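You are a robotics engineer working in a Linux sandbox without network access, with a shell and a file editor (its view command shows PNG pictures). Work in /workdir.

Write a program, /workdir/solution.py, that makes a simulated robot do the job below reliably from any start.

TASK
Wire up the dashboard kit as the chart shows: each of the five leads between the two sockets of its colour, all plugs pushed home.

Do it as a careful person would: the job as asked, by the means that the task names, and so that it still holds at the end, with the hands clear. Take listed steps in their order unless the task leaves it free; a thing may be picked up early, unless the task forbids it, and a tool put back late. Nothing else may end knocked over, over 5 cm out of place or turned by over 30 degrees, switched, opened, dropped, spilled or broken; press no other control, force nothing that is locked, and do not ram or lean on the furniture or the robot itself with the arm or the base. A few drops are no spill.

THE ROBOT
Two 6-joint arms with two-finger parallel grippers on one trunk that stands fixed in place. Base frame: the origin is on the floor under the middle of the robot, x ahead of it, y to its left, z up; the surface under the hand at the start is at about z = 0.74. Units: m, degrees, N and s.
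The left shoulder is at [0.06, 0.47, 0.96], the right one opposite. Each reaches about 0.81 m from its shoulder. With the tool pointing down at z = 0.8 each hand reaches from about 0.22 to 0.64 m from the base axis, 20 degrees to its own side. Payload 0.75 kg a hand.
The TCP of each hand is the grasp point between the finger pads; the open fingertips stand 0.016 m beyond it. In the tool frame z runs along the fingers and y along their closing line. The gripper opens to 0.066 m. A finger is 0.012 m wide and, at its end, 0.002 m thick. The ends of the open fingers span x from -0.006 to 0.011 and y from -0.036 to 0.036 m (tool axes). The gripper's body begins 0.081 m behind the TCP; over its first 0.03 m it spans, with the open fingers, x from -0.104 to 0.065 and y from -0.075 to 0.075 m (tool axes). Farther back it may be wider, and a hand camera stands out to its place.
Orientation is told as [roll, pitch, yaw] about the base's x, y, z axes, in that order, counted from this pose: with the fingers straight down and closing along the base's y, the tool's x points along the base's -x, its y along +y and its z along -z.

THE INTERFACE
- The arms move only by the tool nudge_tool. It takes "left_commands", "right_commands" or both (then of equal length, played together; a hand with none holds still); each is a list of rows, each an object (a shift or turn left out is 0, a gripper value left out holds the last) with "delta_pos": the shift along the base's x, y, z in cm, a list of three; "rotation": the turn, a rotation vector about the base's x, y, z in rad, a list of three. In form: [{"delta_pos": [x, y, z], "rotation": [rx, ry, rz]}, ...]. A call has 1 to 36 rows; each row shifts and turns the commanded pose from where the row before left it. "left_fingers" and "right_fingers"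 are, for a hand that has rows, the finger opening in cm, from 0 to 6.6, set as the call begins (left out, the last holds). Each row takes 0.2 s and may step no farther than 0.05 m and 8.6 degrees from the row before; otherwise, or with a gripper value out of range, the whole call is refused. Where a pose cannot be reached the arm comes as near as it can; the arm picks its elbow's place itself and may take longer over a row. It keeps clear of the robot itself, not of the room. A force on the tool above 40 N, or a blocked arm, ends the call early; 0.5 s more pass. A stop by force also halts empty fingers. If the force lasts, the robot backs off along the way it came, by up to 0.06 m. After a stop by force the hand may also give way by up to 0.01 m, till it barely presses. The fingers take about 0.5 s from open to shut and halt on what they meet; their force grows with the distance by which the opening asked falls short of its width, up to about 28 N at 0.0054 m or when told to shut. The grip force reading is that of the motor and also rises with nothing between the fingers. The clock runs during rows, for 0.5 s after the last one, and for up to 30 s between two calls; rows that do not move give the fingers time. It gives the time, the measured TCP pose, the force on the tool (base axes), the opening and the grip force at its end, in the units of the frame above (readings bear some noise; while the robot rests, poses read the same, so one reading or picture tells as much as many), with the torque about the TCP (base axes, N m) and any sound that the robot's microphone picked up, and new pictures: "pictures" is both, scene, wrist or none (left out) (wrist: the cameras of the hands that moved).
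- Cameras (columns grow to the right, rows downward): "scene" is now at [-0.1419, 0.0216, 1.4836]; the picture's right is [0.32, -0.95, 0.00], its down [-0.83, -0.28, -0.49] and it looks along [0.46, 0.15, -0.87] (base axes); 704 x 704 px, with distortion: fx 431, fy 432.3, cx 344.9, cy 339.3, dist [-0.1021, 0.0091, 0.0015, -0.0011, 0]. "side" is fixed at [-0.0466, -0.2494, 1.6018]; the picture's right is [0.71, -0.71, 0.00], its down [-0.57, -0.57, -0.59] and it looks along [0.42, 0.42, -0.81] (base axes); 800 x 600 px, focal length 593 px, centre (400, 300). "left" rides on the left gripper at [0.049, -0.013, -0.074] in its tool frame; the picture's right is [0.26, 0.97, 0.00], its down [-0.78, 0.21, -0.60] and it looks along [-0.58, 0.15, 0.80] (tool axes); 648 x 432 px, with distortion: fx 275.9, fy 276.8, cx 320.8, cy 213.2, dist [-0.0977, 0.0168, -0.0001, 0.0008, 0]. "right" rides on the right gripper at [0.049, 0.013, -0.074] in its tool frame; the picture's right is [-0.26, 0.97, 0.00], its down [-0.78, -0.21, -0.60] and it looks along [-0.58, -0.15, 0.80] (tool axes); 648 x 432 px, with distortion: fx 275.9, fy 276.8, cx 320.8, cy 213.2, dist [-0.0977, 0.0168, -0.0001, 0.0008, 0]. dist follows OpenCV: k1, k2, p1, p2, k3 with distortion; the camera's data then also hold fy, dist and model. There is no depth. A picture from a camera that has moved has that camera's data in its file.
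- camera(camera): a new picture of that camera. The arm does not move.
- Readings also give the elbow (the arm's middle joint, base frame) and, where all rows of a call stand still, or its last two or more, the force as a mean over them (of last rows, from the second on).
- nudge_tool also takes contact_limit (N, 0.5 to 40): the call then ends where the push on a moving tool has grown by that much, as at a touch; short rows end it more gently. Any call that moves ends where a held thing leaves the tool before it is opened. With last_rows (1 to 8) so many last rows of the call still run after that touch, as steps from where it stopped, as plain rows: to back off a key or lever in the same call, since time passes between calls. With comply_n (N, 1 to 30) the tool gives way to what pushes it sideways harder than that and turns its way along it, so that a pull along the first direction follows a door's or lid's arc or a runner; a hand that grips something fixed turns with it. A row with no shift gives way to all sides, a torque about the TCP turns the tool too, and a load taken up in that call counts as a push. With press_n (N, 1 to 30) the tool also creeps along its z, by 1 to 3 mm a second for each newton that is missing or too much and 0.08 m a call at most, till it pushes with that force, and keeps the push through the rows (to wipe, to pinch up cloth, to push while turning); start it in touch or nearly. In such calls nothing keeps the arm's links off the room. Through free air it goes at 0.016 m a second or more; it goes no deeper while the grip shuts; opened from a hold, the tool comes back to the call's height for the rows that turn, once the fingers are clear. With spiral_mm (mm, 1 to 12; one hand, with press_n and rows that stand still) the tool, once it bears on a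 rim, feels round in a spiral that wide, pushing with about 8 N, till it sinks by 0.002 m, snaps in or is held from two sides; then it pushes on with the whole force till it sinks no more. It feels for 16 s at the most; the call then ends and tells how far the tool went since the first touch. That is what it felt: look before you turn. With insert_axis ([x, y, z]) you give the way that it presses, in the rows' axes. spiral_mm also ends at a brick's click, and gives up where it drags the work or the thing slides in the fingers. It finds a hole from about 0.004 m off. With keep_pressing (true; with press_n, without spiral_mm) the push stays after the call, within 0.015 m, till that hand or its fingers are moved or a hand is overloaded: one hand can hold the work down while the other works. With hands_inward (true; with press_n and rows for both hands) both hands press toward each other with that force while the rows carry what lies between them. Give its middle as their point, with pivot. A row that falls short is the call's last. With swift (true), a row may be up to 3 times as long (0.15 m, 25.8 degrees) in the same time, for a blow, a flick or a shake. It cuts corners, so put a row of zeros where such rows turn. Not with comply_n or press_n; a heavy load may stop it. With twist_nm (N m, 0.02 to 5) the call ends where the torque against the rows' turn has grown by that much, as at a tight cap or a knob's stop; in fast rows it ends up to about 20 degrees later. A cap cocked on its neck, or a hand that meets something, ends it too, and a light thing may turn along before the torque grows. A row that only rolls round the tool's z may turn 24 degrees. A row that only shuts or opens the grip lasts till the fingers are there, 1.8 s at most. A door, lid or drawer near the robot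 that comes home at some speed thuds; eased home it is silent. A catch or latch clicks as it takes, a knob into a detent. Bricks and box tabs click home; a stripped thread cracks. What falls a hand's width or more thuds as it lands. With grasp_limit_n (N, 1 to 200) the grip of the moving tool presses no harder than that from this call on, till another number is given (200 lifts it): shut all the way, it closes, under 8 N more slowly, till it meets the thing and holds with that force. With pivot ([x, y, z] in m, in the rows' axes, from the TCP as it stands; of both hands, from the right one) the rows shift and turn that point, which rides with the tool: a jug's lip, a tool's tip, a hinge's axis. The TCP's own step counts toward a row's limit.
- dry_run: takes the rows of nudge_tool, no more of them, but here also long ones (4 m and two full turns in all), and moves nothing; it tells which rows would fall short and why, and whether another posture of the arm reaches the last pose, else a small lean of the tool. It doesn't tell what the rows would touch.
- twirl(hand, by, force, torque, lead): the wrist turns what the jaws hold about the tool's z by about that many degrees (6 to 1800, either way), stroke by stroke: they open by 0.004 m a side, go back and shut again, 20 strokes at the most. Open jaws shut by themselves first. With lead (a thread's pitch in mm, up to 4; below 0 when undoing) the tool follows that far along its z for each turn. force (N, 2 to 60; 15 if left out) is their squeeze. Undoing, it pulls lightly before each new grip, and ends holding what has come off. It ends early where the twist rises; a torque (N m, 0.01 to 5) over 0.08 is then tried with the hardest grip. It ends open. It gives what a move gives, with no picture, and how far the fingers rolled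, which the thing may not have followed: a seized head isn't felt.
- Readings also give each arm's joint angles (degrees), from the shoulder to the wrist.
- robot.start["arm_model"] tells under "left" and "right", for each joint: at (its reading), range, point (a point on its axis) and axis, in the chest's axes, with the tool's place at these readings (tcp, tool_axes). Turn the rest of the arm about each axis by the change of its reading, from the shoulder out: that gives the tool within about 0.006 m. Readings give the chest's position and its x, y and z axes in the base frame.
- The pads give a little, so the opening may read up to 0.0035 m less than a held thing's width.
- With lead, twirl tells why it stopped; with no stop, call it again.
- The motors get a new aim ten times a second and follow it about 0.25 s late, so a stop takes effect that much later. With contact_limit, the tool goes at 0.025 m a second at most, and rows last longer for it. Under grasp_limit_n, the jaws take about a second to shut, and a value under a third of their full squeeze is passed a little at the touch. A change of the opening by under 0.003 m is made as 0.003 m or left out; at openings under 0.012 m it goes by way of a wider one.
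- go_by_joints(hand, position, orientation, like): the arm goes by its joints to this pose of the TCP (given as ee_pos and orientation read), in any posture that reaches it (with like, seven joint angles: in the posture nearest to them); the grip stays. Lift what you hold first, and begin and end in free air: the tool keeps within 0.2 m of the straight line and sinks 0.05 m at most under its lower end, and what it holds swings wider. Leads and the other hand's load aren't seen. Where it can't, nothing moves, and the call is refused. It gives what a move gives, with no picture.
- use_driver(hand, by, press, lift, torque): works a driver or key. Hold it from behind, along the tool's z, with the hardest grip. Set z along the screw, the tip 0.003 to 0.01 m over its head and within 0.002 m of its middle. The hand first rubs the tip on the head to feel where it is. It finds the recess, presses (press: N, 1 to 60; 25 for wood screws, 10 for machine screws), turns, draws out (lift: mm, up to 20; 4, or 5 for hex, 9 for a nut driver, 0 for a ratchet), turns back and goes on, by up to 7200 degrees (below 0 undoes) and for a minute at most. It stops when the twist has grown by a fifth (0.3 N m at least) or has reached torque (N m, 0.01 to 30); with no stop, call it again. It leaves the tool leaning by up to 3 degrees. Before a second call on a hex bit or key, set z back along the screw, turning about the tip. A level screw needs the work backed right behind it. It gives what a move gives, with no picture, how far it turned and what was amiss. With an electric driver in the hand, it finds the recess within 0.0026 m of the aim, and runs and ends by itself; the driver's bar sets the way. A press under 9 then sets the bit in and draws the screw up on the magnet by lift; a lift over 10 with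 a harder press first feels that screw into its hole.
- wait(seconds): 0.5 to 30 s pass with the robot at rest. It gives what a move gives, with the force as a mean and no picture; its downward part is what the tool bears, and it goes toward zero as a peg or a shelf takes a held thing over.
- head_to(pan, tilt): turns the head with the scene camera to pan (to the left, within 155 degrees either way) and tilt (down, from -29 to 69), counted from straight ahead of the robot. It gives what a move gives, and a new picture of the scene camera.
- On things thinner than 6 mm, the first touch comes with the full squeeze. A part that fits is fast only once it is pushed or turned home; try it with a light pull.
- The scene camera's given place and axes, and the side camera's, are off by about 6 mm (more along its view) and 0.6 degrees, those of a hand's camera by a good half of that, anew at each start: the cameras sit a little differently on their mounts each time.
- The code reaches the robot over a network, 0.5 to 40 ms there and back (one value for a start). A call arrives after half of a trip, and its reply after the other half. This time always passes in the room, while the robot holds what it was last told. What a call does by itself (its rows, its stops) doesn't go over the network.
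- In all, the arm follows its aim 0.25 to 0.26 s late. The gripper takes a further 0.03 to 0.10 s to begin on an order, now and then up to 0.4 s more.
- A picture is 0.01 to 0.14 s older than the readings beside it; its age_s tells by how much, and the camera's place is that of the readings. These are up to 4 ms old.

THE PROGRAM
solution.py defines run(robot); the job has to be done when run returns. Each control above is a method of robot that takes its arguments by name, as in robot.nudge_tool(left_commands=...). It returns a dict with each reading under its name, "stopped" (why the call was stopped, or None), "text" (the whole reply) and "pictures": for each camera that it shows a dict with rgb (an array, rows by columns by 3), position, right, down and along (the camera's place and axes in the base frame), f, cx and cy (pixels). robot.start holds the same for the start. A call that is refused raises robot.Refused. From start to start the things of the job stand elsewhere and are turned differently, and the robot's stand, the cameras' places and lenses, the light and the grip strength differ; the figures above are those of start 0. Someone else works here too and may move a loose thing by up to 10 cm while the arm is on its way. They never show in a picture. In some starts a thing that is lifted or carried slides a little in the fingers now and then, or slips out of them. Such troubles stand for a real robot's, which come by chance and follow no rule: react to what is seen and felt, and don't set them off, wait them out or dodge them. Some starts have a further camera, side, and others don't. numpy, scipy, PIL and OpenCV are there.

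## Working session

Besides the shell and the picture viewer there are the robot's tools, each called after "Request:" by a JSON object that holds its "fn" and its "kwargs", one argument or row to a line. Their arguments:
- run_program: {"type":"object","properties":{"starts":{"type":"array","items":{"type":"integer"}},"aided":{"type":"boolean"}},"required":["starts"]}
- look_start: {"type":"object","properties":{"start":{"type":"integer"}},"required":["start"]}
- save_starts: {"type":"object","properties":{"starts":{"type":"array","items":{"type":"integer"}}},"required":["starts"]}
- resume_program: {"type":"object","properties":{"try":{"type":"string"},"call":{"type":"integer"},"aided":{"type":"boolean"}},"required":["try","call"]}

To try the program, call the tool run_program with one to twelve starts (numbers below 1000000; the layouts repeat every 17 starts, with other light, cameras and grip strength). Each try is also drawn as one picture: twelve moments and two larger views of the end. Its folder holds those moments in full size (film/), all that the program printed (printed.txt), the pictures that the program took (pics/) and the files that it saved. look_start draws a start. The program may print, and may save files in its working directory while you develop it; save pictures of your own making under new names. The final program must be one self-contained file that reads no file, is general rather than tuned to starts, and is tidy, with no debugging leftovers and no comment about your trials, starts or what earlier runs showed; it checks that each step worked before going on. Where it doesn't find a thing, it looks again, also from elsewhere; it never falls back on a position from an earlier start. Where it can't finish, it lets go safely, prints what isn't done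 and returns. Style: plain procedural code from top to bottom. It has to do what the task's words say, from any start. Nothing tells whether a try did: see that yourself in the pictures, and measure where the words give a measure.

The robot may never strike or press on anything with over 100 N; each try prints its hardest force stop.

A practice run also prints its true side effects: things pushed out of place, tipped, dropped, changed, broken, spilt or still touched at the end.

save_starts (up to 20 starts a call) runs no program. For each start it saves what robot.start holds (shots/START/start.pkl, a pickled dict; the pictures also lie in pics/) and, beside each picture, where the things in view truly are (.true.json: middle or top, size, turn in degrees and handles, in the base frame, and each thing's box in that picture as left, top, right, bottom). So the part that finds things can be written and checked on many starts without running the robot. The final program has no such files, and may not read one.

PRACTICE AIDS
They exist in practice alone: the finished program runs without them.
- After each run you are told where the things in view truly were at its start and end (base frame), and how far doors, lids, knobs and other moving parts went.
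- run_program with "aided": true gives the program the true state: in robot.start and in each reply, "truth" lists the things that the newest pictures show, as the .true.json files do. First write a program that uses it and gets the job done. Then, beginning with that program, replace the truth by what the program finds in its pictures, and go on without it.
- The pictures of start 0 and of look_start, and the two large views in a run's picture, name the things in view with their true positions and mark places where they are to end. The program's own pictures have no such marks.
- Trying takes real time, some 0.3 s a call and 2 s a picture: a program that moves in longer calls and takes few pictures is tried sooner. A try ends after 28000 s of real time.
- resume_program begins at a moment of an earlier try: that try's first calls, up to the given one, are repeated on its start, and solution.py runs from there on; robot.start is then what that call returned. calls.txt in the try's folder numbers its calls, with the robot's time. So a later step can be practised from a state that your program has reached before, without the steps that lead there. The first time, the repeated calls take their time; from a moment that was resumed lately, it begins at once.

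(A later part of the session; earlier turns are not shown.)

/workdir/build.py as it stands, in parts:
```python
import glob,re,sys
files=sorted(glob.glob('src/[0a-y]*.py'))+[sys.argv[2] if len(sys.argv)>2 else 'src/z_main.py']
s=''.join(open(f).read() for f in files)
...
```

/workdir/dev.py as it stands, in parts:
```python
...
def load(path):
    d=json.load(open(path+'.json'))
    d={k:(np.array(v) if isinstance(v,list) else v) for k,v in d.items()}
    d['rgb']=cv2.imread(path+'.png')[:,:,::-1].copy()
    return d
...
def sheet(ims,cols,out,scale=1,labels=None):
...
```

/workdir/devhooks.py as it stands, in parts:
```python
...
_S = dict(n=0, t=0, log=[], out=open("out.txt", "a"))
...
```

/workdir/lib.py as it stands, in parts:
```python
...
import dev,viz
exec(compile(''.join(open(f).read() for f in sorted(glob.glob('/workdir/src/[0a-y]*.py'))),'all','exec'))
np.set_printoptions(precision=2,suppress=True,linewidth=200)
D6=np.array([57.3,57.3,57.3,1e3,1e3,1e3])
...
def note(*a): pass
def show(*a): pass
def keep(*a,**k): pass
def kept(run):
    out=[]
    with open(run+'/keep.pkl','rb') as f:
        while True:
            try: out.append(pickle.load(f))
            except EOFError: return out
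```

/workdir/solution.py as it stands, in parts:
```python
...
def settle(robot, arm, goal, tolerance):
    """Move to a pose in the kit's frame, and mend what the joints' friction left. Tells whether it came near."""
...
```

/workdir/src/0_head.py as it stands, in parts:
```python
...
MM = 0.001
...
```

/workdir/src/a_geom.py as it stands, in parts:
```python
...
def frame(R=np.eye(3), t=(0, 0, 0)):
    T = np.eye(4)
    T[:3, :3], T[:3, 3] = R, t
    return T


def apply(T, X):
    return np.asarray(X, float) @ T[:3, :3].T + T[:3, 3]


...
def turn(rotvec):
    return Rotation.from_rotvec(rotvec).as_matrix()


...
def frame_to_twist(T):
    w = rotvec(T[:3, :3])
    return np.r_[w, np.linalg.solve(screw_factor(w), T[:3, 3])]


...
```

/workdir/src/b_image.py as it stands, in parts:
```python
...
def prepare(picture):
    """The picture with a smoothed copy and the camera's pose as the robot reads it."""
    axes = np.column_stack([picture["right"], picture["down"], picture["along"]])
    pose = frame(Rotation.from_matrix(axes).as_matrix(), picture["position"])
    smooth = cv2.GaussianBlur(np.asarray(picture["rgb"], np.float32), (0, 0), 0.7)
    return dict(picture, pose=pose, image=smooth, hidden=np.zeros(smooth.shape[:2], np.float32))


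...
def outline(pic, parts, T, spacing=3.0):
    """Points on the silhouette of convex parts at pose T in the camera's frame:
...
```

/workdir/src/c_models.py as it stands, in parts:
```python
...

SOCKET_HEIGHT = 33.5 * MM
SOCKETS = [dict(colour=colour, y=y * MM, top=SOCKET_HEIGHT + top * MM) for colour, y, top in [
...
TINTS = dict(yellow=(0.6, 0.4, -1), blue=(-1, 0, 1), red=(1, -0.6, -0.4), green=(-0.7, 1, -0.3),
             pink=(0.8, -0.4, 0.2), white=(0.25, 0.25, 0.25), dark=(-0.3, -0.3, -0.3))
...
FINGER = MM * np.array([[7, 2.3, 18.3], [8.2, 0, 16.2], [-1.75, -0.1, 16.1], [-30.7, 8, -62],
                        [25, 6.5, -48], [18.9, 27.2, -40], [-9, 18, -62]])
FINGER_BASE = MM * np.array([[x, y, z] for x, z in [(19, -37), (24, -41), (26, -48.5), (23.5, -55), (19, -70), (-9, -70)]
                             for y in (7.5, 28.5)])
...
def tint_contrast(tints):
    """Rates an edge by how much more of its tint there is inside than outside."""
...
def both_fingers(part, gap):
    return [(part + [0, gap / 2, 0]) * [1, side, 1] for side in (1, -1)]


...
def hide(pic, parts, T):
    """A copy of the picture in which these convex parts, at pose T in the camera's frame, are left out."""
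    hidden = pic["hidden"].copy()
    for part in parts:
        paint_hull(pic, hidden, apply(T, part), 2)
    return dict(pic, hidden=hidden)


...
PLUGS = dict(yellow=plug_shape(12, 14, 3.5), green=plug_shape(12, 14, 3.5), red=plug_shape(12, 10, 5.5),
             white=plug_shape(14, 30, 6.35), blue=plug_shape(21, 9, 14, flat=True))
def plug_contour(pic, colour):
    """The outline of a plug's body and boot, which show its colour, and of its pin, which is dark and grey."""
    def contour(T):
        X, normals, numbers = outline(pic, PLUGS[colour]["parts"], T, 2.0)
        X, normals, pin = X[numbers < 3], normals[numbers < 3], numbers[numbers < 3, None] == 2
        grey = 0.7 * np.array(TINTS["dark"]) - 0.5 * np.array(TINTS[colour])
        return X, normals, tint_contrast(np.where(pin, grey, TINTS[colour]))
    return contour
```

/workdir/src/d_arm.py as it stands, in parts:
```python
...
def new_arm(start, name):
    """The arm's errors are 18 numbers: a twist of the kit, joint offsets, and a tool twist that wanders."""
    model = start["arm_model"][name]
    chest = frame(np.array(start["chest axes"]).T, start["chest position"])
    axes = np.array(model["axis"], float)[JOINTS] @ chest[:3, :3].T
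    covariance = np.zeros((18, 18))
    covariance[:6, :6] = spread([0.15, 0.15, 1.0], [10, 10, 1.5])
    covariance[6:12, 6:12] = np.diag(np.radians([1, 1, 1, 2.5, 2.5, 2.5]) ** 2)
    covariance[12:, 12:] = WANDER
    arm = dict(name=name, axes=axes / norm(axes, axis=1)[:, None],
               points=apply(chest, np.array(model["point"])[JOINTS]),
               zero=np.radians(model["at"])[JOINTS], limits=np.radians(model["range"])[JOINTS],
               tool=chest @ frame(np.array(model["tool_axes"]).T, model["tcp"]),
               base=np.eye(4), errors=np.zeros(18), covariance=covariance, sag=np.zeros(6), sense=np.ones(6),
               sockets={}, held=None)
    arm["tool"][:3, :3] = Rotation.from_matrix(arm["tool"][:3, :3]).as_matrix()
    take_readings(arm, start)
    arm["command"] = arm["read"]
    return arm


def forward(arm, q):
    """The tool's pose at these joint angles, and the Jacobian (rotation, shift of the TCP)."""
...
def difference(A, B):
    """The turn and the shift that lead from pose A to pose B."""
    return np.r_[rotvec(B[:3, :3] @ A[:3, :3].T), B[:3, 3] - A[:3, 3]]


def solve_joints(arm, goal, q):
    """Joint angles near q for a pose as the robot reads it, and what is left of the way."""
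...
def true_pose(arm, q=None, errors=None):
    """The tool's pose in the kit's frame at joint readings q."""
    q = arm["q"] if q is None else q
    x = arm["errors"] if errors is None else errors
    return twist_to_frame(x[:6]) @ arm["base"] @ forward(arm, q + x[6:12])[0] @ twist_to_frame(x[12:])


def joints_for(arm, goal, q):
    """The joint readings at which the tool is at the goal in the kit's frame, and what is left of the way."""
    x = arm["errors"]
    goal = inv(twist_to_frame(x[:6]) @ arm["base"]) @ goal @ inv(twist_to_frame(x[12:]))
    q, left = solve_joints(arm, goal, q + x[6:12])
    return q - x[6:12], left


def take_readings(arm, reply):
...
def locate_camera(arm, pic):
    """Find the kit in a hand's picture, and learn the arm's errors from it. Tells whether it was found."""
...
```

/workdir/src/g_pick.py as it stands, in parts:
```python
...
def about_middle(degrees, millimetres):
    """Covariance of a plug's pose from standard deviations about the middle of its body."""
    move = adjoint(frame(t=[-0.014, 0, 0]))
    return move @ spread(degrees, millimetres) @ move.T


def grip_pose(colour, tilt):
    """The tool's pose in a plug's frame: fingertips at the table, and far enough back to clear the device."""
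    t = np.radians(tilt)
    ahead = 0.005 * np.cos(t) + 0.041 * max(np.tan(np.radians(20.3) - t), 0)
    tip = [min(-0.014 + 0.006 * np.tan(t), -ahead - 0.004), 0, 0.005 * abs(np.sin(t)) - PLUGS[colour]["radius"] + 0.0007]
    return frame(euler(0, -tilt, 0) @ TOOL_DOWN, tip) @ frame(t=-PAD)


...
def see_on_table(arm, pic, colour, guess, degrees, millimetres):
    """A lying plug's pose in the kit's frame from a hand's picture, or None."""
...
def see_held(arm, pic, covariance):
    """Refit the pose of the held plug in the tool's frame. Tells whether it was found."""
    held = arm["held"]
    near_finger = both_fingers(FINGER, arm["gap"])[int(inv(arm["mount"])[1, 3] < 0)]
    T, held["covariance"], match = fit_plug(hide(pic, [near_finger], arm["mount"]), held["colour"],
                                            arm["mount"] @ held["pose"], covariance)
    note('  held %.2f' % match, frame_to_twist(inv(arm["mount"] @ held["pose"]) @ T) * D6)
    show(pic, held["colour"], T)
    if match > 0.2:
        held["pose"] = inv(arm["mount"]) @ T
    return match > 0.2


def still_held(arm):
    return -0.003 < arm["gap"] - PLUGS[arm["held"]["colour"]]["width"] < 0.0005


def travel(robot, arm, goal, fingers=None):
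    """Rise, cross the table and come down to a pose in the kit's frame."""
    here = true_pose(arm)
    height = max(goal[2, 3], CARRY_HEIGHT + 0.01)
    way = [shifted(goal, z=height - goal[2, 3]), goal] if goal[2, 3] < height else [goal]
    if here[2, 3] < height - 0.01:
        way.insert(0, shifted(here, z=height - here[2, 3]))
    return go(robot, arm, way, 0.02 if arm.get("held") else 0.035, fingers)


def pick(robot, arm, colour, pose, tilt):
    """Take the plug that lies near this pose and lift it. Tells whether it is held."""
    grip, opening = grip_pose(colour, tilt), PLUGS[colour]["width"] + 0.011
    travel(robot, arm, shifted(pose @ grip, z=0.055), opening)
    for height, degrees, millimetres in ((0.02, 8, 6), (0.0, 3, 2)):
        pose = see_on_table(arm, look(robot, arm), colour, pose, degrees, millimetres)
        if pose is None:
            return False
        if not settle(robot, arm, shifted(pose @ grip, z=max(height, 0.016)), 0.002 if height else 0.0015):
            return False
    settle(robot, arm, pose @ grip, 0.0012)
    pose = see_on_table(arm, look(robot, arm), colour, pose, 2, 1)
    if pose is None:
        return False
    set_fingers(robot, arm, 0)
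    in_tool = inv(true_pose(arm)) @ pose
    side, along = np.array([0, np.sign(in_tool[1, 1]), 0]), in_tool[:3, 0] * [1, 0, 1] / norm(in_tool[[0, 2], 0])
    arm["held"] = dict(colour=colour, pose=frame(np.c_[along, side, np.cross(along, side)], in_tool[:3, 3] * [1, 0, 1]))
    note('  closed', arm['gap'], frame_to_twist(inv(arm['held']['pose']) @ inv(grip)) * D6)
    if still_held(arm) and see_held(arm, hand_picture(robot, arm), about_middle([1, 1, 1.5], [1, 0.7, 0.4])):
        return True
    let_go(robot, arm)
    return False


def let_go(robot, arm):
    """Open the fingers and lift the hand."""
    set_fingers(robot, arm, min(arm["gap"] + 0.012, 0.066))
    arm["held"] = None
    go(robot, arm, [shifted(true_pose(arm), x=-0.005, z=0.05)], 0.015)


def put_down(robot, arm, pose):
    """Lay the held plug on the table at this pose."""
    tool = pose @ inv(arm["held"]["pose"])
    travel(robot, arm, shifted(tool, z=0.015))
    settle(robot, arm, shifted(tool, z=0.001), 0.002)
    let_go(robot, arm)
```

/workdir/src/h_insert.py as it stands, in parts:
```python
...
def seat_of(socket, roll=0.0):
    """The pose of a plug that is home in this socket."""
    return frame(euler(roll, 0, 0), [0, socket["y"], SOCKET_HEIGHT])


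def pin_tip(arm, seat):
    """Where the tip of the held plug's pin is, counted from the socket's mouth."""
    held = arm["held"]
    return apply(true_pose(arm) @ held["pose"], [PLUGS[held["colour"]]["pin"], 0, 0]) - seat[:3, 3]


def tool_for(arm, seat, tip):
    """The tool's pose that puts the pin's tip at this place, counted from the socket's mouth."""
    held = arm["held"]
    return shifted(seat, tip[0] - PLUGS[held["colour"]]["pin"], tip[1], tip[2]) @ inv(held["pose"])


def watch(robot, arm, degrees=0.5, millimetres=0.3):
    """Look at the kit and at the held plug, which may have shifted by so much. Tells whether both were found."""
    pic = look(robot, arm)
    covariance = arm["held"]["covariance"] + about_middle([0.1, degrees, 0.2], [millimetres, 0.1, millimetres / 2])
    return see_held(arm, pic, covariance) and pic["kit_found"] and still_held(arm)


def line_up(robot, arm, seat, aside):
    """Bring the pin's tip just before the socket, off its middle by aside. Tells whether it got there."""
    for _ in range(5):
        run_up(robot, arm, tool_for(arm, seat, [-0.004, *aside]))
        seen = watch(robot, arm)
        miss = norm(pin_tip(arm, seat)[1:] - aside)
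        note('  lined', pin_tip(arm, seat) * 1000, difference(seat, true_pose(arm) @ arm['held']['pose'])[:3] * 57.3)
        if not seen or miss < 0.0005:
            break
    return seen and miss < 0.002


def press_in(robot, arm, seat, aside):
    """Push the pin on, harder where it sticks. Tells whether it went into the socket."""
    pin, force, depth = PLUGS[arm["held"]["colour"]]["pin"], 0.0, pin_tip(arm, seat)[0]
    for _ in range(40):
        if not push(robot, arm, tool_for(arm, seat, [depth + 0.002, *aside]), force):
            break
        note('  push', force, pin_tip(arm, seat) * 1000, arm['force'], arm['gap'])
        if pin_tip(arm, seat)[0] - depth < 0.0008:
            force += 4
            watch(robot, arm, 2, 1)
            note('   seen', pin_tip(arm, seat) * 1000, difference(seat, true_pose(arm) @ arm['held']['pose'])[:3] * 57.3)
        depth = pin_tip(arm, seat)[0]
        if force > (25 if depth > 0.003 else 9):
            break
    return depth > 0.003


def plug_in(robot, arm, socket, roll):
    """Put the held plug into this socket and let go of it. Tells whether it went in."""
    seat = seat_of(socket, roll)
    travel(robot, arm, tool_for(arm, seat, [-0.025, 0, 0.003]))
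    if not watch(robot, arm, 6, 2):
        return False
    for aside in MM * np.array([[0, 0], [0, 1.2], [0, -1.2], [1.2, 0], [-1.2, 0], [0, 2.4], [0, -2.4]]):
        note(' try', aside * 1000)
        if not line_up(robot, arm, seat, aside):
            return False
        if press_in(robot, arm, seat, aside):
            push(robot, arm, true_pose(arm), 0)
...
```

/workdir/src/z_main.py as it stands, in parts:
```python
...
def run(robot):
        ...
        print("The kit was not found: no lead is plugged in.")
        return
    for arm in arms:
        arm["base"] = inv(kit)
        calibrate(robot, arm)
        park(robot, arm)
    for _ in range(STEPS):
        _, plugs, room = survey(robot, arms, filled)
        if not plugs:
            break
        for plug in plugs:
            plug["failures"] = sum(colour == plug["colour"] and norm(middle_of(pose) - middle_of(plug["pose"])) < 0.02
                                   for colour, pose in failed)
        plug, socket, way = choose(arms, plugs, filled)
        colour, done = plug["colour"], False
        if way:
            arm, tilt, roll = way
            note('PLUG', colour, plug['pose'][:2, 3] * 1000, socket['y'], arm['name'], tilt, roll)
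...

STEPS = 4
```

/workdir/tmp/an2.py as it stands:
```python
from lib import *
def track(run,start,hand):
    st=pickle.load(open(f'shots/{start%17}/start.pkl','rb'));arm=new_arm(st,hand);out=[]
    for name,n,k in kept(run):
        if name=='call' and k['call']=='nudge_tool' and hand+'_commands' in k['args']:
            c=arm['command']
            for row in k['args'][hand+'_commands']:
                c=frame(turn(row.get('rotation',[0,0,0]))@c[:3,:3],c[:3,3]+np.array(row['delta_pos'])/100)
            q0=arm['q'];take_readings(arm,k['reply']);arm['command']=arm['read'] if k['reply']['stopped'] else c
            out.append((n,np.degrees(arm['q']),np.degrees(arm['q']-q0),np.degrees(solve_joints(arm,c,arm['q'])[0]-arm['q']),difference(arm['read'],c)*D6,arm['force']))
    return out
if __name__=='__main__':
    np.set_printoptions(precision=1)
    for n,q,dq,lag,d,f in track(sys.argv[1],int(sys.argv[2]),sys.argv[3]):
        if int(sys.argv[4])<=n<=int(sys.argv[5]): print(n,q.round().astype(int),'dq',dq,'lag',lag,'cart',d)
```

```bash
cd /workdir && ./py tmp/an2.py runs/008_start11 11 left 110 122; ./py - <<'E'
import pickle
L=pickle.load(open('runs/005_start11/log.pkl','rb'))
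for x in L:
    r=x[1] if isinstance(x,tuple) else x
    if r.get('stopped'): print(r['text']);print(r.keys());break
E
sed -n 117,121p runs/008_start11/calls.txt | cut -c1-500;  ./py tmp/an2.py runs/008_start1 1 left 55 130 | cut -c1-200 | head -40
```

```text
110 [51 62 42 -4 54 53] dq [-0.4  0.6 -1.3  0.6  0.5 -1. ] lag [-1.8 -1.1  0.8 -0.4 -1.5 -0.4] cart [-1.1 -1.6  1.3 19.6 10.9 10.2]
111 [51 63 41 -4 55 53] dq [-0.1  0.5 -1.1  0.2  0.9 -0.1] lag [-2.1 -0.9  0.3 -0.4 -1.6 -0.7] cart [-1.2 -1.9  1.2 22.8 11.3 10.4]
113 [51 63 40 -4 55 53] dq [-0.1  0.4 -0.7  0.2  0.6 -0.3] lag [-2.6 -1.2  0.6 -0.8 -2.3 -0.6] cart [-1.5 -2.6  1.7 29.2 15.1 13. ]
115 [50 63 40 -3 56 52] dq [-0.2  0.2 -0.4  0.8  0.3 -0.6] lag [-3.3 -0.7 -0.8 -0.6 -1.3 -1.2] cart [-1.4 -2.6  1.9 35.7 19.2 15. ]
117 [50 64 39 -3 56 52] dq [ 0.   0.4 -1.   0.1  0.9  0.2] lag [-4.  -0.8 -0.8 -0.3 -1.6 -2.2] cart [-1.6 -2.9  1.9 42.4 23.9 16.7]
118 [50 64 39 -2 56 52] dq [-0.2 -0.1  0.3  0.7 -0.2 -0.1] lag [-0.2  0.1 -1.   0.2  0.7 -0.8] cart [-0.1 -0.2 -0.5  2.4 -0.5  4.6]
119 [50 64 39 -2 56 52] dq [-0.1 -0.   0.   0.4 -0.  -0.6] lag [-0.1  0.1 -1.1 -0.2  0.7 -0.2] cart [ 0.  -0.3 -0.1  2.7 -0.2  4.4]
120 [51 59 38 -1 62 52] dq [ 0.5 -4.9 -1.2  0.7  5.3 -0.1] lag [ 0.1 -2.2  0.2  0.2  0.2 -0. ] cart [-1.5 -1.  -0.1  0.5 -3.1 23.3]
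121 [-19 -17 125   6  64 -21] dq [-69.3 -76.1  87.1   6.7   2.7 -72.4] lag [-0.2 -0.7  1.8 -1.9 -2.5  0.4] cart [ 2.2 -0.7  0.2 -3.   6.6 -5.7]
time: 47.0
left_ee_pos: [0.4932, 0.2616, 0.8196]
left_orientation: [7.2, -8.9, 22.3]
left_wrist_force: [-10.1, 6.1, 13.5]
left_ft_torque: [0.43, 0.33, 0.13]
left_finger_gap: 0.0
left_grip_force: 0.1
left_joint angles: [30.4, 35.6, 0.0, 85.2, -13.1, 60.2, 59.9]
left_elbow: [0.252, 0.3569, 1.1689]
right_ee_pos: [0.3294, -0.3506, 0.9768]
right_orientation: [0.7, -9.4, 0.2]
right_wrist_force: [0.9, 0.4, 1.2]
right_ft_torque: [-0.02, 0.18, -0.01]
right_finger_gap: 0.0659
right_grip_force: 0.0
right_joint angles: [26.2, -15.4, 0.0, 123.0, -3.8, 63.6, 27.4]
right_elbow: [0.0399, -0.4799, 1.2649]
left joints allow a turn about the tool's z of: [230.0, -110.0]
chest position: [-0.0003, -0.0, 0.96]
chest axes: [[1.0, 0.0002, 0.0005], [-0.0002, 1.0, 0.0], [-0.0005, 0.0, 1.0]]
head pan, tilt: [17.2, 45.9]
stops so far: 1, the hardest at 51 N
stopped in row 4 (left hand): the force on the tool passed its limit at 51 N (the readings are from after the stop); the commanded pose is now the measured one
dict_keys(['stopped', 'text', 'time', 'left_ee_pos', 'left_orientation', 'left_wrist_force', 'left_ft_torque', 'left_finger_gap', 'left_grip_force', 'left_joint angles', 'left_elbow', 'right_ee_pos', 'right_orientation', 'right_wrist_force', 'right_ft_torque', 'right_finger_gap', 'right_grip_force', 'right_joint angles', 'right_elbow', "left joints allow a turn about the tool's z of", 'chest position', 'chest axes', 'head pan, tilt', 'stops so far', 'stopped in row 4 (left hand)', 'truth', 'pictures', 'hand', 'cmd'])
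117 135.0 s nudge_tool
118 136.1 s nudge_tool
119 137.4 s nudge_tool
120 139.2 s nudge_tool
121 143.1 s nudge_tool
56 [ 40  40  85 -12  42  51] dq [-0.3  0.4 -0.9  1.1  1.1 -1.4] lag [-2.7 -0.1 -2.7 -0.4 -0.4 -1.5] cart [-1.3 -2.7  0.9 29.6  9.8 15.6]
57 [ 40  40  85 -12  42  51] dq [-0.1  0.  -0.   0.2  0.  -0.1] lag [-2.7 -0.  -2.8 -0.6 -0.3 -1.5] cart [-1.2 -2.8  0.9 30.4  9.9 15.6]
59 [ 40  40  84 -12  42  50] dq [ 0.   0.1 -0.3  0.3  0.4 -0.3] lag [-0.5  0.5 -1.3  0.6  0.7 -0.8] cart [-0.2  0.1  0.2  5.3  0.   1.7]
60 [ 40  41  84 -12  42  50] dq [ 0.   0.1 -0.1  0.   0.1  0. ] lag [-0.5  0.3 -1.2  0.6  0.6 -0.8] cart [-0.3  0.   0.1  5.5 -0.2  2.6]
61 [ 40  35  84 -10  48  49] dq [ 0.5 -5.4 -0.2  1.4  6.  -1.7] lag [-0.  -2.  -1.6  0.8  1.1 -1. ] cart [-1.9 -1.6 -0.4  6.5 -7.1 26.5]
62 [-19 -17 128   4  61 -21] dq [-59.1 -52.1  43.5  14.5  12.8 -69.3] lag [ 0.  -0.9 -0.9 -0.7  0.6  0.5] cart [ 0.9 -0.9  0.1  1.7  2.5  8.5]
121 [ 38  28 102 -23  40  78] dq [ 57.3  45.1 -25.2 -27.8 -21.1  98.8] lag [ 0.2  0.5 -1.8  0.7  1.5 -0.8] cart [ 0.1  0.2 -0.   3.6 -5.   3.8]
123 [ 39  32 103 -26  35  78] dq [ 0.3  4.4  0.9 -2.1 -5.3  0.1] lag [ 0.2  0.1 -0.6  1.3  0.8 -1.6] cart [ 0.2  0.7 -0.6 -1.5 -2.6  0.5]
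124 [ 39  32 104 -24  35  78] dq [ 0.1 -0.2  0.3  1.4  0.7 -0.2] lag [ 0.2 -2.1 -0.6  0.9  0.9 -1.3] cart [-1.1 -1.2 -0.5  4.5 -6.2 18.9]
125 [ 39  32 104 -25  35  78] dq [ 0.1  0.   0.  -1.3 -0.8  0.3] lag [ 0.1 -2.1 -0.6  1.   0.6 -1.6] cart [-1.3 -1.3 -0.7  5.3 -6.6 19.1]
127 [ 39  33 104 -26  34  80] dq [ 0.1  0.5  0.3 -0.7 -0.5  1.5] lag [ 0.1  0.1 -0.7  1.3  0.8 -1.6] cart [ 0.1  0.6 -0.5 -0.4 -2.8  1.2]
128 [ 39  35 104 -27  33  80] dq [-0.   2.  -0.3 -0.5 -1.5  0.4] lag [ 0.1  0.3 -1.4  0.6  0.7 -1. ] cart [-0.2 -0.2 -0.4  4.2 -5.2  3.1]
129 [ 39  35 103 -28  32  81] dq [ 0.1  0.2 -0.  -1.1 -0.2  1. ] lag [ 0.   0.1 -0.3  1.3  0.8 -1.7] cart [ 0.5  0.9 -0.4 -2.3  0.2 -1. ]
130 [ 39  35 104 -27  33  80] dq [-0.3 -0.2  0.2  1.1  0.3 -1.2] lag [-0.3 -1.8 -0.4  1.1  1.3 -1.5] cart [-0.5 -0.6  0.   4.6 -1.3 15.5]
```

```bash
cd /workdir && grep -E 'PLUG|MOVE|RESULT|STOP|TEXT|try|push|seen|closed' runs/008_start1/out.txt | cut -c1-100
```

```text
 14 PLUG green [-32. 126.] -0.047 left 20 0
 25   closed 0.0105 [ 0.  -0.1  0.   1.8  0.   0.8]
 28  try [0. 0.]
 35   push 0.0 [-2.1  0.4 -0.1] [-5.3  4.6  1.6] 0.0105
 36   push 0.0 [-0.3  1.   0.1] [-6.1  3.9  1.1] 0.0105
 37   push 0.0 [ 1.5  0.5 -0.8] [-6.9  3.6  0.5] 0.0105
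 38   push 0.0 [ 1.5  0.5 -0.8] [-8.4  6.3  2.7] 0.0105
 39    seen [ 1.5 -0.1 -0.5] [ 0.1 -0.   0.1]
 40   push 4.0 [ 3.7 -0.6  0.8] [-8.6  3.8  1.6] 0.0105
 41   push 4.0 [ 4.9 -0.7  0.9] [-10.5   5.2   4.1] 0.0105
 42   push 4.0 [ 5.3 -0.4  0.6] [-11.4   5.9   3.6] 0.0105
 43    seen [ 5.2 -0.5  0.9] [ 0.2 -0.  -0.1]
 44   push 8.0 [ 7.5 -0.5  0.7] [-11.8   5.4   1.2] 0.0105
 45   push 8.0 [ 7.8 -0.5  0.6] [-15.    5.9   4.7] 0.0105
 46    seen [ 7.6 -0.4  0.9] [ 0.3  0.4 -0. ]
 47   push 12.0 [ 8.  -0.4  1. ] [-15.8   4.5   2.5] 0.0105
 48    seen [ 7.8 -0.5  1.1] [0.3 0.5 0.1]
 49   push 16.0 [ 9.4 -0.7  0.7] [-16.6   1.2   2.6] 0.0105
 50   push 16.0 [ 9.6 -0.6  0.6] [-21.7   5.    4.5] 0.0105
 51    seen [ 9.3 -0.5  1.2] [ 0.2 -0.1 -0.1]
 52   push 20.0 [11.7 -0.3  1.3] [-18.8   3.4   2.4] 0.0105
 53 TEXT heard: snap
 53   push 20.0 [13.9 -0.5  1.3] [-21.1   4.4   1.6] 0.0105
 54   push 20.0 [14.4 -0.5  1.1] [-27.9   8.6   4.4] 0.0105
 55    seen [13.8 -0.3  1.2] [ 0.2 -1.   0.1]
 56   push 24.0 [14.7 -0.1  0.6] [-29.7   7.    5.7] 0.0105
 57   push 24.0 [14.7 -0.1  0.6] [-34.7  10.1   2.6] 0.0105
 58    seen [13.9 -0.4  1.3] [ 0.3 -1.6  0. ]
 61 RESULT True
 63 PLUG white [ -66.2 -215.6] -0.397 right 20 0
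 80   closed 0.0126 [ 0.   0.1  0.  -0.7  0.   2.6]
 83  try [0. 0.]
 90   push 0.0 [-2.5  0.7 -0.4] [-5.6 -3.3  0.8] 0.0126
 91   push 0.0 [-0.5  0.1 -0.4] [-5.4 -3.8  1.3] 0.0126
 92   push 0.0 [ 1.1 -0.1 -0.1] [-5.4 -3.9  1.9] 0.0126
 93   push 0.0 [3.7 0.8 0.2] [-5.1 -4.1  1.2] 0.0126
 94   push 0.0 [ 4.8  0.1 -1. ] [-7.  -4.8  0.3] 0.0126
 95   push 0.0 [ 6.1 -0.  -1.4] [-5.8 -3.   0.7] 0.0126
 96   push 0.0 [ 7.6 -0.2 -1.8] [-6.4 -4.4 -0.1] 0.0126
 97   push 0.0 [ 9.1 -0.2 -1.7] [-5.4 -2.9  0.9] 0.0126
 98   push 0.0 [10.6 -0.3 -1.9] [-4.9 -3.8  0.3] 0.0126
 99   push 0.0 [12.4 -0.4 -1.8] [-6.4 -4.  -0.1] 0.0126
100   push 0.0 [13.2 -0.4 -1.9] [-7.8 -4.5  0.9] 0.0126
101   push 0.0 [14.  -0.4 -1.7] [-8.2 -3.3  1.9] 0.0126
102    seen [12.9  0.3 -0.7] [-0.  -1.2  0. ]
103   push 4.0 [15.   0.3 -1.2] [-10.4  -4.7   2.2] 0.0126
104   push 4.0 [16.2  0.4 -1.3] [-10.8  -5.    3.7] 0.0126
105   push 4.0 [16.7  0.4 -1.3] [-12.5  -5.3   2.7] 0.0126
106    seen [16.9  0.7  1.2] [ 0.1 -2.3  0.3]
107   push 8.0 [17.5  0.7 -0.9] [-16.6  -6.5   3.1] 0.0126
108    seen [17.1  0.8  0.4] [-0.1 -0.6  0.3]
109   push 12.0 [19.7  1.1 -0.5] [-15.9  -4.9   0. ] 0.0126
110   push 12.0 [20.9  1.  -0.7] [-18.4  -6.    2.3] 0.0126
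111   push 12.0 [21.2  1.  -0.8] [-19.6  -6.6   2.1] 0.0126
112    seen [20.7  1.   0.3] [-0.3 -0.4 -0. ]
113   push 16.0 [23.6  0.8 -0.2] [-20.7  -6.1   0.6] 0.0126
114   push 16.0 [25.3  0.8 -0.3] [-27.7  -9.    0.5] 0.0126
115 STOP stopped in row 2 (right hand): the force on the tool passed its limit at 40 N (the readings
116 STOP stopped in row 4 (right hand): the force on the tool passed its limit at 40 N (the readings
118 RESULT True
120 PLUG green [-30.8  28.8] -0.232 left 20 -15
132   closed 0.0105 [0.  0.4 0.  0.6 0.  1.7]
135  try [0. 0.]
140   push 0.0 [-2.2 -0.6 -0.2] [-7.1  9.9  1.8] 0.0105
141   push 0.0 [-0.3 -0.3  0.1] [-7.6  8.3  1.6] 0.0105
142   push 0.0 [ 1.5  0.1 -0. ] [-8.1  9.4  0.9] 0.0105
143   push 0.0 [3.8 0.1 0.3] [-5.4  7.2  3. ] 0.0105
144   push 0.0 [4.2 0.  0.3] [-9.9 12.   3.5] 0.0105
145    seen [ 4.1 -0.2  0. ] [ 0.2  1.1 -0.2]
146   push 4.0 [ 7.9 -0.2 -0.4] [ 0.3 -3.8  4.4] 0.0107
147   push 4.0 [ 8.3 -0.1 -0.4] [-13.9  10.4   2.5] 0.0107
148    seen [ 7.9 -0.1  0.5] [ 0.  -0.5 -0. ]
149   push 8.0 [ 8.9 -0.2  0.5] [-14.3   9.    2.4] 0.0107
150   push 8.0 [ 9.1 -0.2  0.5] [-16.2  12.4   3.5] 0.0107
151    seen [ 9.1 -0.1  0.7] [-0.  -0.3 -0.1]
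152   push 12.0 [10.4  0.2  0.7] [-18.5  11.2   3.3] 0.0107
153   push 12.0 [10.3  0.1  0.6] [-21.1  13.    3. ] 0.0107
154    seen [10.2 -0.2  0.7] [ 0.1  0.1 -0.4]
155   push 16.0 [12.   0.2  0.7] [-15.6   5.3   0.6] 0.0107
156 TEXT heard: snap
156   push 16.0 [13.4  0.2  0.6] [-18.4   7.9   0.9] 0.0107
157   push 16.0 [14.2  0.1  0.7] [-23.   12.2   1.2] 0.0107
158   push 16.0 [14.2  0.1  0.6] [-24.3  12.5   2.3] 0.0107
159    seen [13.9 -0.2  0.3] [ 0.1  0.5 -0.3]
160   push 20.0 [14.7 -0.5 -0.3] [-16.3  -1.9   6.5] 0.0107
161    seen [14.1 -0.6 -0.5] [ 0.2  0.6 -0.4]
162   push 24.0 [15.  -0.5 -0.7] [-19.3   0.3   4.8] 0.0107
163   push 24.0 [15.1 -0.4 -0.8] [-20.8   2.9   5.8] 0.0107
164    seen [14.1 -0.5 -0.9] [ 0.1  0.9 -0.5]
167 RESULT True
169 PLUG white [ -91.  -119.3] -0.292 right 20 0
180 RESULT False
```

```bash
cd /workdir && tail -22 runs/008_start1/out.txt | cut -c1-250; cat > vs.py <<'E'
import sys,glob,cv2,dev
run=sys.argv[1];ns=sys.argv[2:]
fs=[]
for n in ns:
    if '-' in n:
        a,b=map(int,n.split('-'));fs+=[f for f in sorted(glob.glob(run+'/v*.jpg')) if a<=int(f.split('/v')[-1][:4])<=b]
    else: fs+=glob.glob(run+'/v%04d*.jpg'%int(n))
dev.sheet([cv2.imread(f)[:,:,::-1] for f in fs],min(len(fs),5),'tmp/k.png')
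E
./py vs.py runs/008_start1 65 79 81 89 112 169-180; ls runs/008_start1/pics | tail -12
```

```text
163   push 24.0 [15.1 -0.4 -0.8] [-20.8   2.9   5.8] 0.0107
164   kit 0.75 [-0.  -0.   0.  -0.  -0.2  0. ]
164   held 0.48 [-0.   0.7 -0.  -1.   0.   0. ]
164    seen [14.1 -0.5 -0.9] [ 0.1  0.9 -0.5]
167   go left [ -16.5 -229.5   94.7] err [ 0.1  0.3 -0.3 -4.  -1.8 -5.9] [ 1.7 -3.6 -3.7]
167 RESULT True
169 SURVEY ['yellow -124 90 10 (1.22)', 'yellow -104 -8 10 (1.20)', 'red -32 -270 10 (1.09)', 'red -49 -167 20 (0.85)', 'white -91 -119 50 (1.40)', 'blue -68 263 30 (1.43)', 'blue -114 353 30 (1.42)']
169 PLUG white [ -91.  -119.3] -0.292 right 20 0
170   go right [-100.2 -130.2   73.6] err [-0.   1.2 -0.1 -0.9 -1.1 -3.3] [-5.1 -9.  -0.1]
171   kit 0.59 [-0.1 -0.2 -0.1 -0.7 -1.4 -1.4]
171   on table 0.42 [-0.   0.6  5.2 -2.4  4.1 -0. ]
172   go right [-103.9 -130.4   38.6] err [ 0.3  0.4 -0.1  3.  -1.8 -2. ] [1.  2.4 1.7]
173   go right [-103.9 -130.4   38.6] err [-0.7 -0.1  0.1 -2.3 -1.5 -3.9] [ 5.9 10.6 -2.9]
174   go right [-103.9 -130.4   38.6] err [ 0.7 -0.   0.2  3.3  0.9  0.8] [-0.4 -1.2 -1.8]
175   go right [-103.9 -130.4   38.6] err [-0.3 -0.   0.1 -1.6  0.1 -1.2] [ 6.1  9.1 -2.4]
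176   kit 0.46 [-0.1  0.2  0.   0.7  0.5  0.4]
176   on table 0.41 [-0.1  1.7  0.2  1.9  1.3 -0.3]
177   go right [-103.8 -128.2   34.6] err [ 0.3  0.1  0.2 -2.3  1.6 -0. ] [-5.6 -9.7  2.6]
178   go right [-103.8 -128.2   34.6] err [-0.3  0.1 -0.4  1.8 -2.6 -2.3] [-2.7 -5.   1.8]
179   go right [-103.8 -128.2   34.6] err [ 0.5 -0.3  0.6 -1.1  3.8  0.5] [ 5.8  7.3 -2.8]
180   go right [-103.8 -128.2   34.6] err [-1.3  0.4 -0.4 -0.  -5.8 -4.4] [ 4.7  7.9 -2.4]
180 RESULT False
183_left.json
183_left.png
185_left.json
185_left.png
189_left.json
189_left.png
195_scene.json
195_scene.png
197_right.json
197_right.png
202_right.json
202_right.png
```

View /workdir/tmp/k.png

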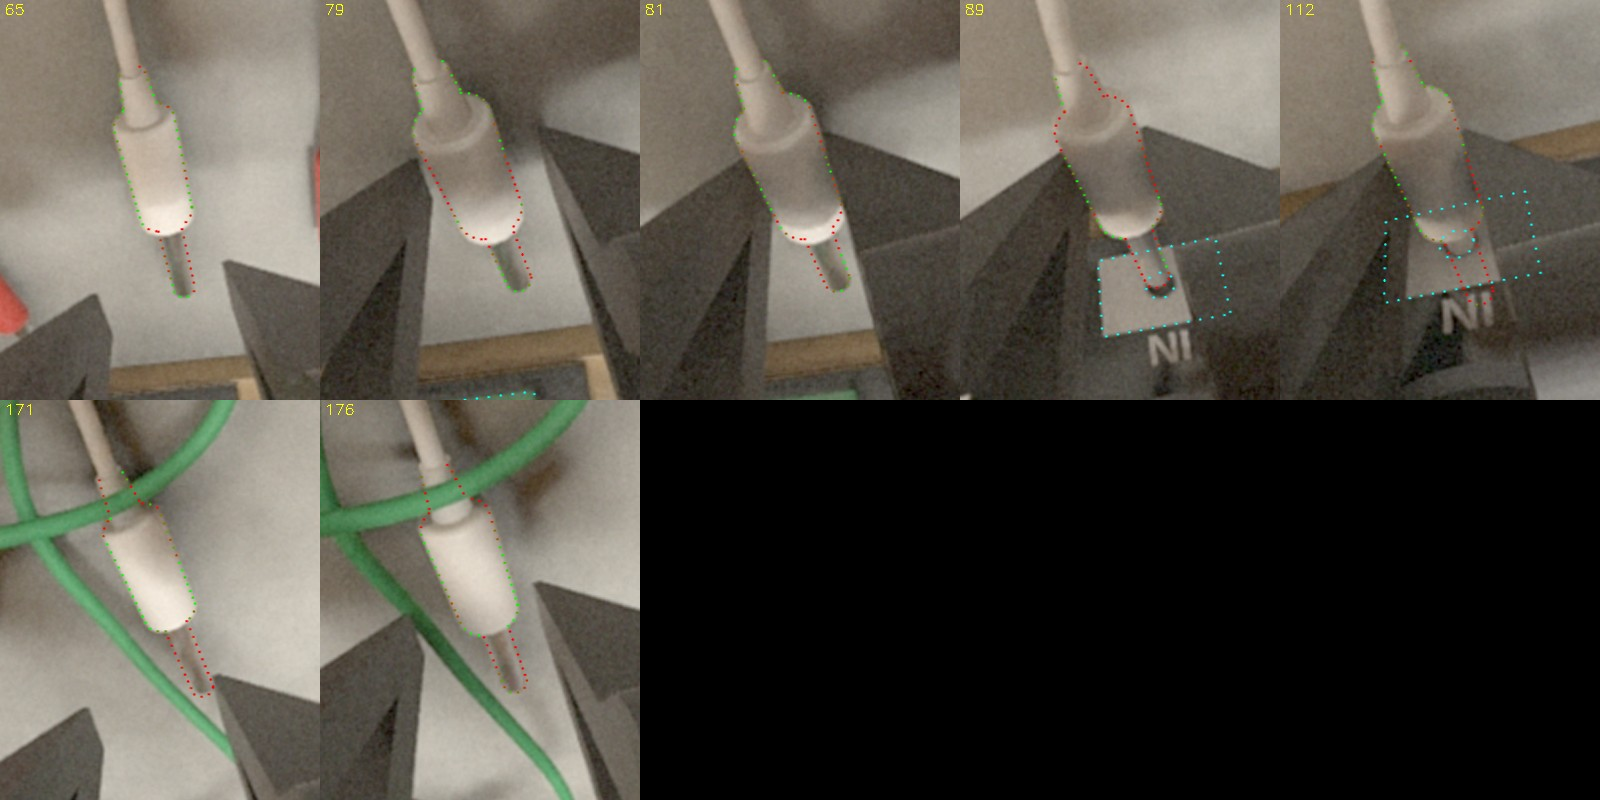

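```bash
cd /workdir && grep run_up runs/008_start11/out.txt | sed -n 6,8p; ./py - <<'E'
from lib import *
for name,n,k in kept('runs/008_start11'):
    if name=='call' and n==59: print({a:b for a,b in k['reply'].items() if a not in('truth',) and not a.startswith(('left','right'))})
E
python - <<'E'
import re
def sub(f,a,b):
    s=open('src/'+f).read();assert a in s,(f,a);open('src/'+f,'w').write(s.replace(a,b))
sub('c_models.py','SOCKET_HEIGHT = 33.5','SOCKET_HEIGHT = 32')
sub('c_models.py','''    """The outline of a plug's body and boot, which show its colour, and of its pin, which is dark and grey."""
    def contour(T):
        X, normals, numbers = outline(pic, PLUGS[colour]["parts"], T, 2.0)
        X, normals, pin = X[numbers < 3], normals[numbers < 3], numbers[numbers < 3, None] == 2
        grey = 0.7 * np.array(TINTS["dark"]) - 0.5 * np.array(TINTS[colour])
        return X, normals, tint_contrast(np.where(pin, grey, TINTS[colour]))
''','''    """The outline of a plug's body and boot, which show its colour, and of its pin, which is grey.
    What is white or grey may be lighter or darker than its background."""
    def contour(T):
        X, normals, numbers = outline(pic, PLUGS[colour]["parts"], T, 2.0)
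        used = (numbers < 3) & (apply(inv(pic["kit"]) @ T, X)[:, 0] < -0.001)
        pin = numbers[used, None] == 2
        contrast = tint_contrast(np.where(pin, 1.5 * np.array(TINTS["dark"]), TINTS[colour]))
        flip = -0.8 * (pin | (colour == "white"))
        return X[used], normals[used], lambda *sides: np.maximum(contrast(*sides), flip * contrast(*sides) - 9 * (flip == 0))
''')
sub('d_arm.py','sag=np.zeros(6), sense=np.ones(6),','sag=np.zeros(6), sense=np.ones(6),')
E
cat > src/f_move.py <<'E'
# ---------------------------------------------------------------- moving the arms

FRICTION_LAG = np.radians([0.25, 1.1, 0.45, 0.25, 0.35, 0.25])
JOINT_STIFFNESS = np.array([220, 250, 380, 70, 140, 30])
AHEAD, DOWN = np.array([1.0, 0, 0]), np.array([0, 0, -1.0])


def displaced(T, way):
    return frame(turn(way[:3]) @ T[:3, :3], T[:3, 3] + way[3:])


def shifted(T, x=0.0, y=0.0, z=0.0):
    return frame(t=(x, y, z)) @ T


def command_for(arm, q, sense, force=np.zeros(3)):
    """The command that brings the joints to q when they move in this sense, and there gives this force."""
    strain = forward(arm, q)[1][3:].T @ (arm["base"][:3, :3].T @ force) / JOINT_STIFFNESS
    return displaced(forward(arm, q + FRICTION_LAG * sense + strain)[0], arm["sag"])


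def send(robot, arm, commands, step=0.03, fingers=None, rest=0):
    """Lead the commanded pose through these poses in the base frame. Tells whether it ran to the end."""
    rows, name = [], arm["name"]
    for pose in commands:
        way = difference(arm["command"], pose)
        count = int(max(1, np.ceil(norm(way[3:]) / step), np.ceil(norm(way[:3]) / min(0.12, 6 * step))))
        rows += [{"delta_pos": (100 * way[3:] / count).tolist(), "rotation": (way[:3] / count).tolist()}] * count
        arm["command"] = pose
    rows += [{"delta_pos": [0, 0, 0]}] * rest
    for first in range(0, len(rows), 36):
        call = {name + "_commands": rows[first:first + 36]}
        if fingers is not None:
            call[name + "_fingers"] = 100 * fingers
        reply = robot.nudge_tool(**call)
        take_readings(arm, reply)
        arm["snapped"] |= "snap" in str(reply.get("heard"))
        if reply["stopped"]:
            arm["command"] = command_for(arm, arm["q"], 0)
            return False
    return True


def set_fingers(robot, arm, opening):
    send(robot, arm, [], fingers=opening, rest=3)


def learn_sag(arm, sliding):
    """After a move through free air: note what the sliding joints lack of their command beyond their friction."""
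    q = arm["q"] + FRICTION_LAG * arm["sense"]
    lag = solve_joints(arm, displaced(arm["command"], -arm["sag"]), q)[0] - q
    limit = np.r_[np.full(3, 0.07), np.full(3, 0.035)]
    arm["sag"] = np.clip(arm["sag"] + 0.75 * forward(arm, q)[1] @ (lag * sliding), -limit, limit)


def go(robot, arm, goals, step=0.03, fingers=None):
    """Move the tool through poses in the kit's frame. Tells whether it ran to the end."""
    commands, last, q = [], true_pose(arm), arm["q"]
    for goal in goals:
        way, before = difference(last, goal), q
        length = norm(way * [0.2, 0.2, 0.2, 1, 1, 1])
        for share in np.arange(1 - 0.05 / max(length, 0.05), 0, -0.3)[::-1]:
            before = joints_for(arm, displaced(last, share * way), before)[0]
        q, last = joints_for(arm, goal, before)[0], goal
        arm["sense"] = np.where(np.abs(q - before) > 0.003, np.sign(q - before), arm["sense"])
        commands.append(command_for(arm, q, arm["sense"]))
    finished = send(robot, arm, commands, step, fingers)
    if finished:
        learn_sag(arm, (arm["q"] - before) * arm["sense"] > 0.004)
    note('  go', arm['name'], goal[:3, 3] * 1000, 'err', difference(goal, true_pose(arm)) * D6, arm['force'])
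    return finished


def run_up(robot, arm, goal, direction):
    """Back off and come to a pose along a direction, so that every joint ends sliding as it will beyond that pose.
    Returns how far the tool then is beside that line."""
    q = joints_for(arm, goal, arm["q"])[0]
    back = joints_for(arm, shifted(goal, *(-0.007 * direction)), q)[0]
    sense = arm["sense"] = np.where(q < back, -1.0, 1.0)
    back -= sense * np.radians(0.3)
    if send(robot, arm, [command_for(arm, back, -sense)], 0.012, rest=1):
        if send(robot, arm, [command_for(arm, back, sense), command_for(arm, q, sense)], 0.006):
            learn_sag(arm, True)
    note('  run_up err', difference(goal, true_pose(arm)) * D6, arm['sag'] * D6)
    return norm(np.cross(difference(goal, true_pose(arm))[3:], direction))


def push(robot, arm, goal, force=np.zeros(3), step=0.004):
    """After a run-up, go on to a pose, and there push with this force. Tells whether it ran to the end."""
    q = joints_for(arm, goal, arm["q"])[0]
    return send(robot, arm, [command_for(arm, q, arm["sense"], force)], step, rest=1)


def relax(robot, arm):
    """Stop pushing, and stay in place."""
    send(robot, arm, [command_for(arm, arm["q"], 0.5 * arm["sense"])], 0.01)


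def hand_picture(robot, arm):
    return prepare(robot.camera(camera=arm["name"])["pictures"][arm["name"]])


def without_fingers(arm, pic):
    return hide(pic, both_fingers(FINGER, arm["gap"]) + both_fingers(FINGER_BASE, arm["gap"]), arm["mount"])


def look(robot, arm):
    """Take a hand's picture and learn from it where the hand is. Returns the picture with the kit's pose in it."""
    pic = hand_picture(robot, arm)
    clear = without_fingers(arm, pic)
    if arm["held"]:
        clear = hide(clear, PLUGS[arm["held"]["colour"]]["parts"], arm["mount"] @ arm["held"]["pose"])
    found = locate_camera(arm, clear)
    return dict(pic, kit=arm["mount"] @ inv(true_pose(arm)), kit_found=found)


E
python - <<'E'
def sub(f,a,b):
    s=open('/workdir/src/'+f).read();assert a in s,(f,a);open('/workdir/src/'+f,'w').write(s.replace(a,b))
sub('d_arm.py','sockets={}, held=None)','sockets={}, held=None, snapped=False)')
s=open('/workdir/src/g_pick.py').read()
a=s.index('def pick(');b=s.index('def let_go')
s=s[:a]+'''def pick(robot, arm, colour, pose, tilt):
    """Take the plug that lies near this pose. Tells whether it is held."""
    grip, opening = grip_pose(colour, tilt), PLUGS[colour]["width"] + 0.009
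    travel(robot, arm, shifted(pose @ grip, z=0.055), opening)
    for degrees, millimetres in ((8, 6), (3, 2)):
        pose = see_on_table(arm, look(robot, arm), colour, pose, degrees, millimetres)
        if pose is None:
            return False
        for _ in range(1 if degrees == 8 else 3):
            if run_up(robot, arm, shifted(pose @ grip, z=0.016), DOWN) < 0.0015:
                break
    push(robot, arm, pose @ grip, step=0.006)
    note('  down', difference(pose @ grip, true_pose(arm)) * D6, arm['force'])
    set_fingers(robot, arm, 0)
    in_tool = inv(true_pose(arm)) @ pose
    side, along = np.array([0, np.sign(in_tool[1, 1]), 0]), in_tool[:3, 0] * [1, 0, 1] / norm(in_tool[[0, 2], 0])
    arm["held"] = dict(colour=colour, pose=frame(np.c_[along, side, np.cross(along, side)], in_tool[:3, 3] * [1, 0, 1]))
    note('  closed', arm['gap'], frame_to_twist(inv(arm['held']['pose']) @ inv(grip)) * D6)
    if still_held(arm) and see_held(arm, look(robot, arm), about_middle([1, 1, 1], [1.5, 0.5, 0.7])):
        return True
    let_go(robot, arm)
    return False


'''+s[b:]
s=s.replace('''    travel(robot, arm, shifted(tool, z=0.015))
    settle(robot, arm, shifted(tool, z=0.001), 0.002)
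''','''    travel(robot, arm, shifted(tool, z=0.02))
    go(robot, arm, [shifted(tool, z=0.001)], 0.01)
''').replace('arm.get("held")','arm["held"]')
s=s.replace('''    show(pic, held["colour"], T)
''','''    show(pic, held["colour"], T)
    keep('held', colour=held['colour'], T=T, guess=arm['mount'] @ held['pose'], prior=covariance, kit=pic['kit'], mount=arm['mount'], gap=arm['gap'], hand=arm['name'], truth=_S.get('truth'), base=arm['base'])
''')
open('/workdir/src/g_pick.py','w').write(s)
s=open('/workdir/src/h_insert.py').read()
a=s.index('def line_up(')
s=s[:a]+'''def line_up(robot, arm, seat, aside):
    """Bring the pin's tip just before the socket, off its middle by aside. Tells whether it got there."""
    for _ in range(5):
        run_up(robot, arm, tool_for(arm, seat, [-0.004, *aside]), AHEAD)
        seen = watch(robot, arm)
        miss = norm(pin_tip(arm, seat)[1:] - aside)
        note('  lined', pin_tip(arm, seat) * 1000, difference(seat, true_pose(arm) @ arm['held']['pose'])[:3] * 57.3)
        if not seen or miss < 0.0008:
            break
    return seen and miss < 0.002


def press_in(robot, arm, seat, aside):
    """Push the pin on, harder where it sticks, till it snaps home. Tells how deep it went."""
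    pin, force, depth = PLUGS[arm["held"]["colour"]]["pin"], 0.0, pin_tip(arm, seat)[0]
    line, arm["snapped"] = tool_for(arm, seat, [0, *aside]), False
    for _ in range(40):
        here, before = true_pose(arm), depth
        if depth > 0.004:
            line = displaced(line, 0.5 * difference(line, here))
        goal = shifted(line, x=here[0, 3] - line[0, 3] + (0.002 if force else 0.003))
        finished = push(robot, arm, goal, force * AHEAD)
        depth = pin_tip(arm, seat)[0]
        note('  push', force, pin_tip(arm, seat) * 1000, difference(seat, true_pose(arm) @ arm['held']['pose'])[:3] * 57.3, arm['force'])
        if arm["snapped"] and depth > pin - 0.0005 or not finished:
            break
        if depth - before < 0.001:
            force += 4
            if force > (29 if depth > 0.003 else 9) or arm["snapped"]:
                break
    relax(robot, arm)
    watch(robot, arm, 2, 1)
    note('   seen', pin_tip(arm, seat) * 1000, difference(seat, true_pose(arm) @ arm['held']['pose'])[:3] * 57.3)
    return pin_tip(arm, seat)[0]


def plug_in(robot, arm, socket, roll):
    """Put the held plug into this socket and let go of it. Tells whether it went in."""
    seat = seat_of(socket, roll)
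    travel(robot, arm, tool_for(arm, seat, [-0.025, 0, 0.003]))
    if not watch(robot, arm, 6, 2):
        return False
    for aside in MM * np.array([[0, 0], [0, 1.2], [0, -1.2], [1.2, 0], [-1.2, 0], [0, 2.4], [0, -2.4]]):
        note(' try', aside * 1000)
        if not line_up(robot, arm, seat, aside):
            return False
        if press_in(robot, arm, seat, aside) > 0.003:
            note(' snapped', arm['snapped'])
            let_go(robot, arm)
            return True
    return False


'''
open('/workdir/src/h_insert.py','w').write(s)
sub('z_main.py','STEPS = 4','STEPS = 6\nONLY = ("white", "blue")')
sub('z_main.py','''        if not plugs:
''','''        plugs = [p for p in plugs if p["colour"] in ONLY]
        if not plugs:
''')
E
python build.py dev
```

```text
 92   run_up err [-0.   0.5 -0.3 -0.2  0.3 -1.7] [-0.  -1.3 -0.   0.5 -0.1 -0.3]
 94   run_up err [ 0.1 -0.1  0.2 -0.2 -0.4  0.6] [-0.1 -1.3  0.2  0.7 -0.3 -0.6]
 96   run_up err [-0.3 -0.   0.  -0.1  0.5 -0.3] [-0.1 -1.2 -0.3  0.6  0.2 -0.6]
{'stopped': None, 'time': 70.7, 'chest position': [-0.0001, -0.0001, 0.96], 'chest axes': [[1.0, 0.0, 0.0003], [0.0, 1.0, 0.0], [-0.0003, 0.0, 1.0]], 'head pan, tilt': [15.1, 49.9], 'heard': 'snap'}
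1077 lines
```

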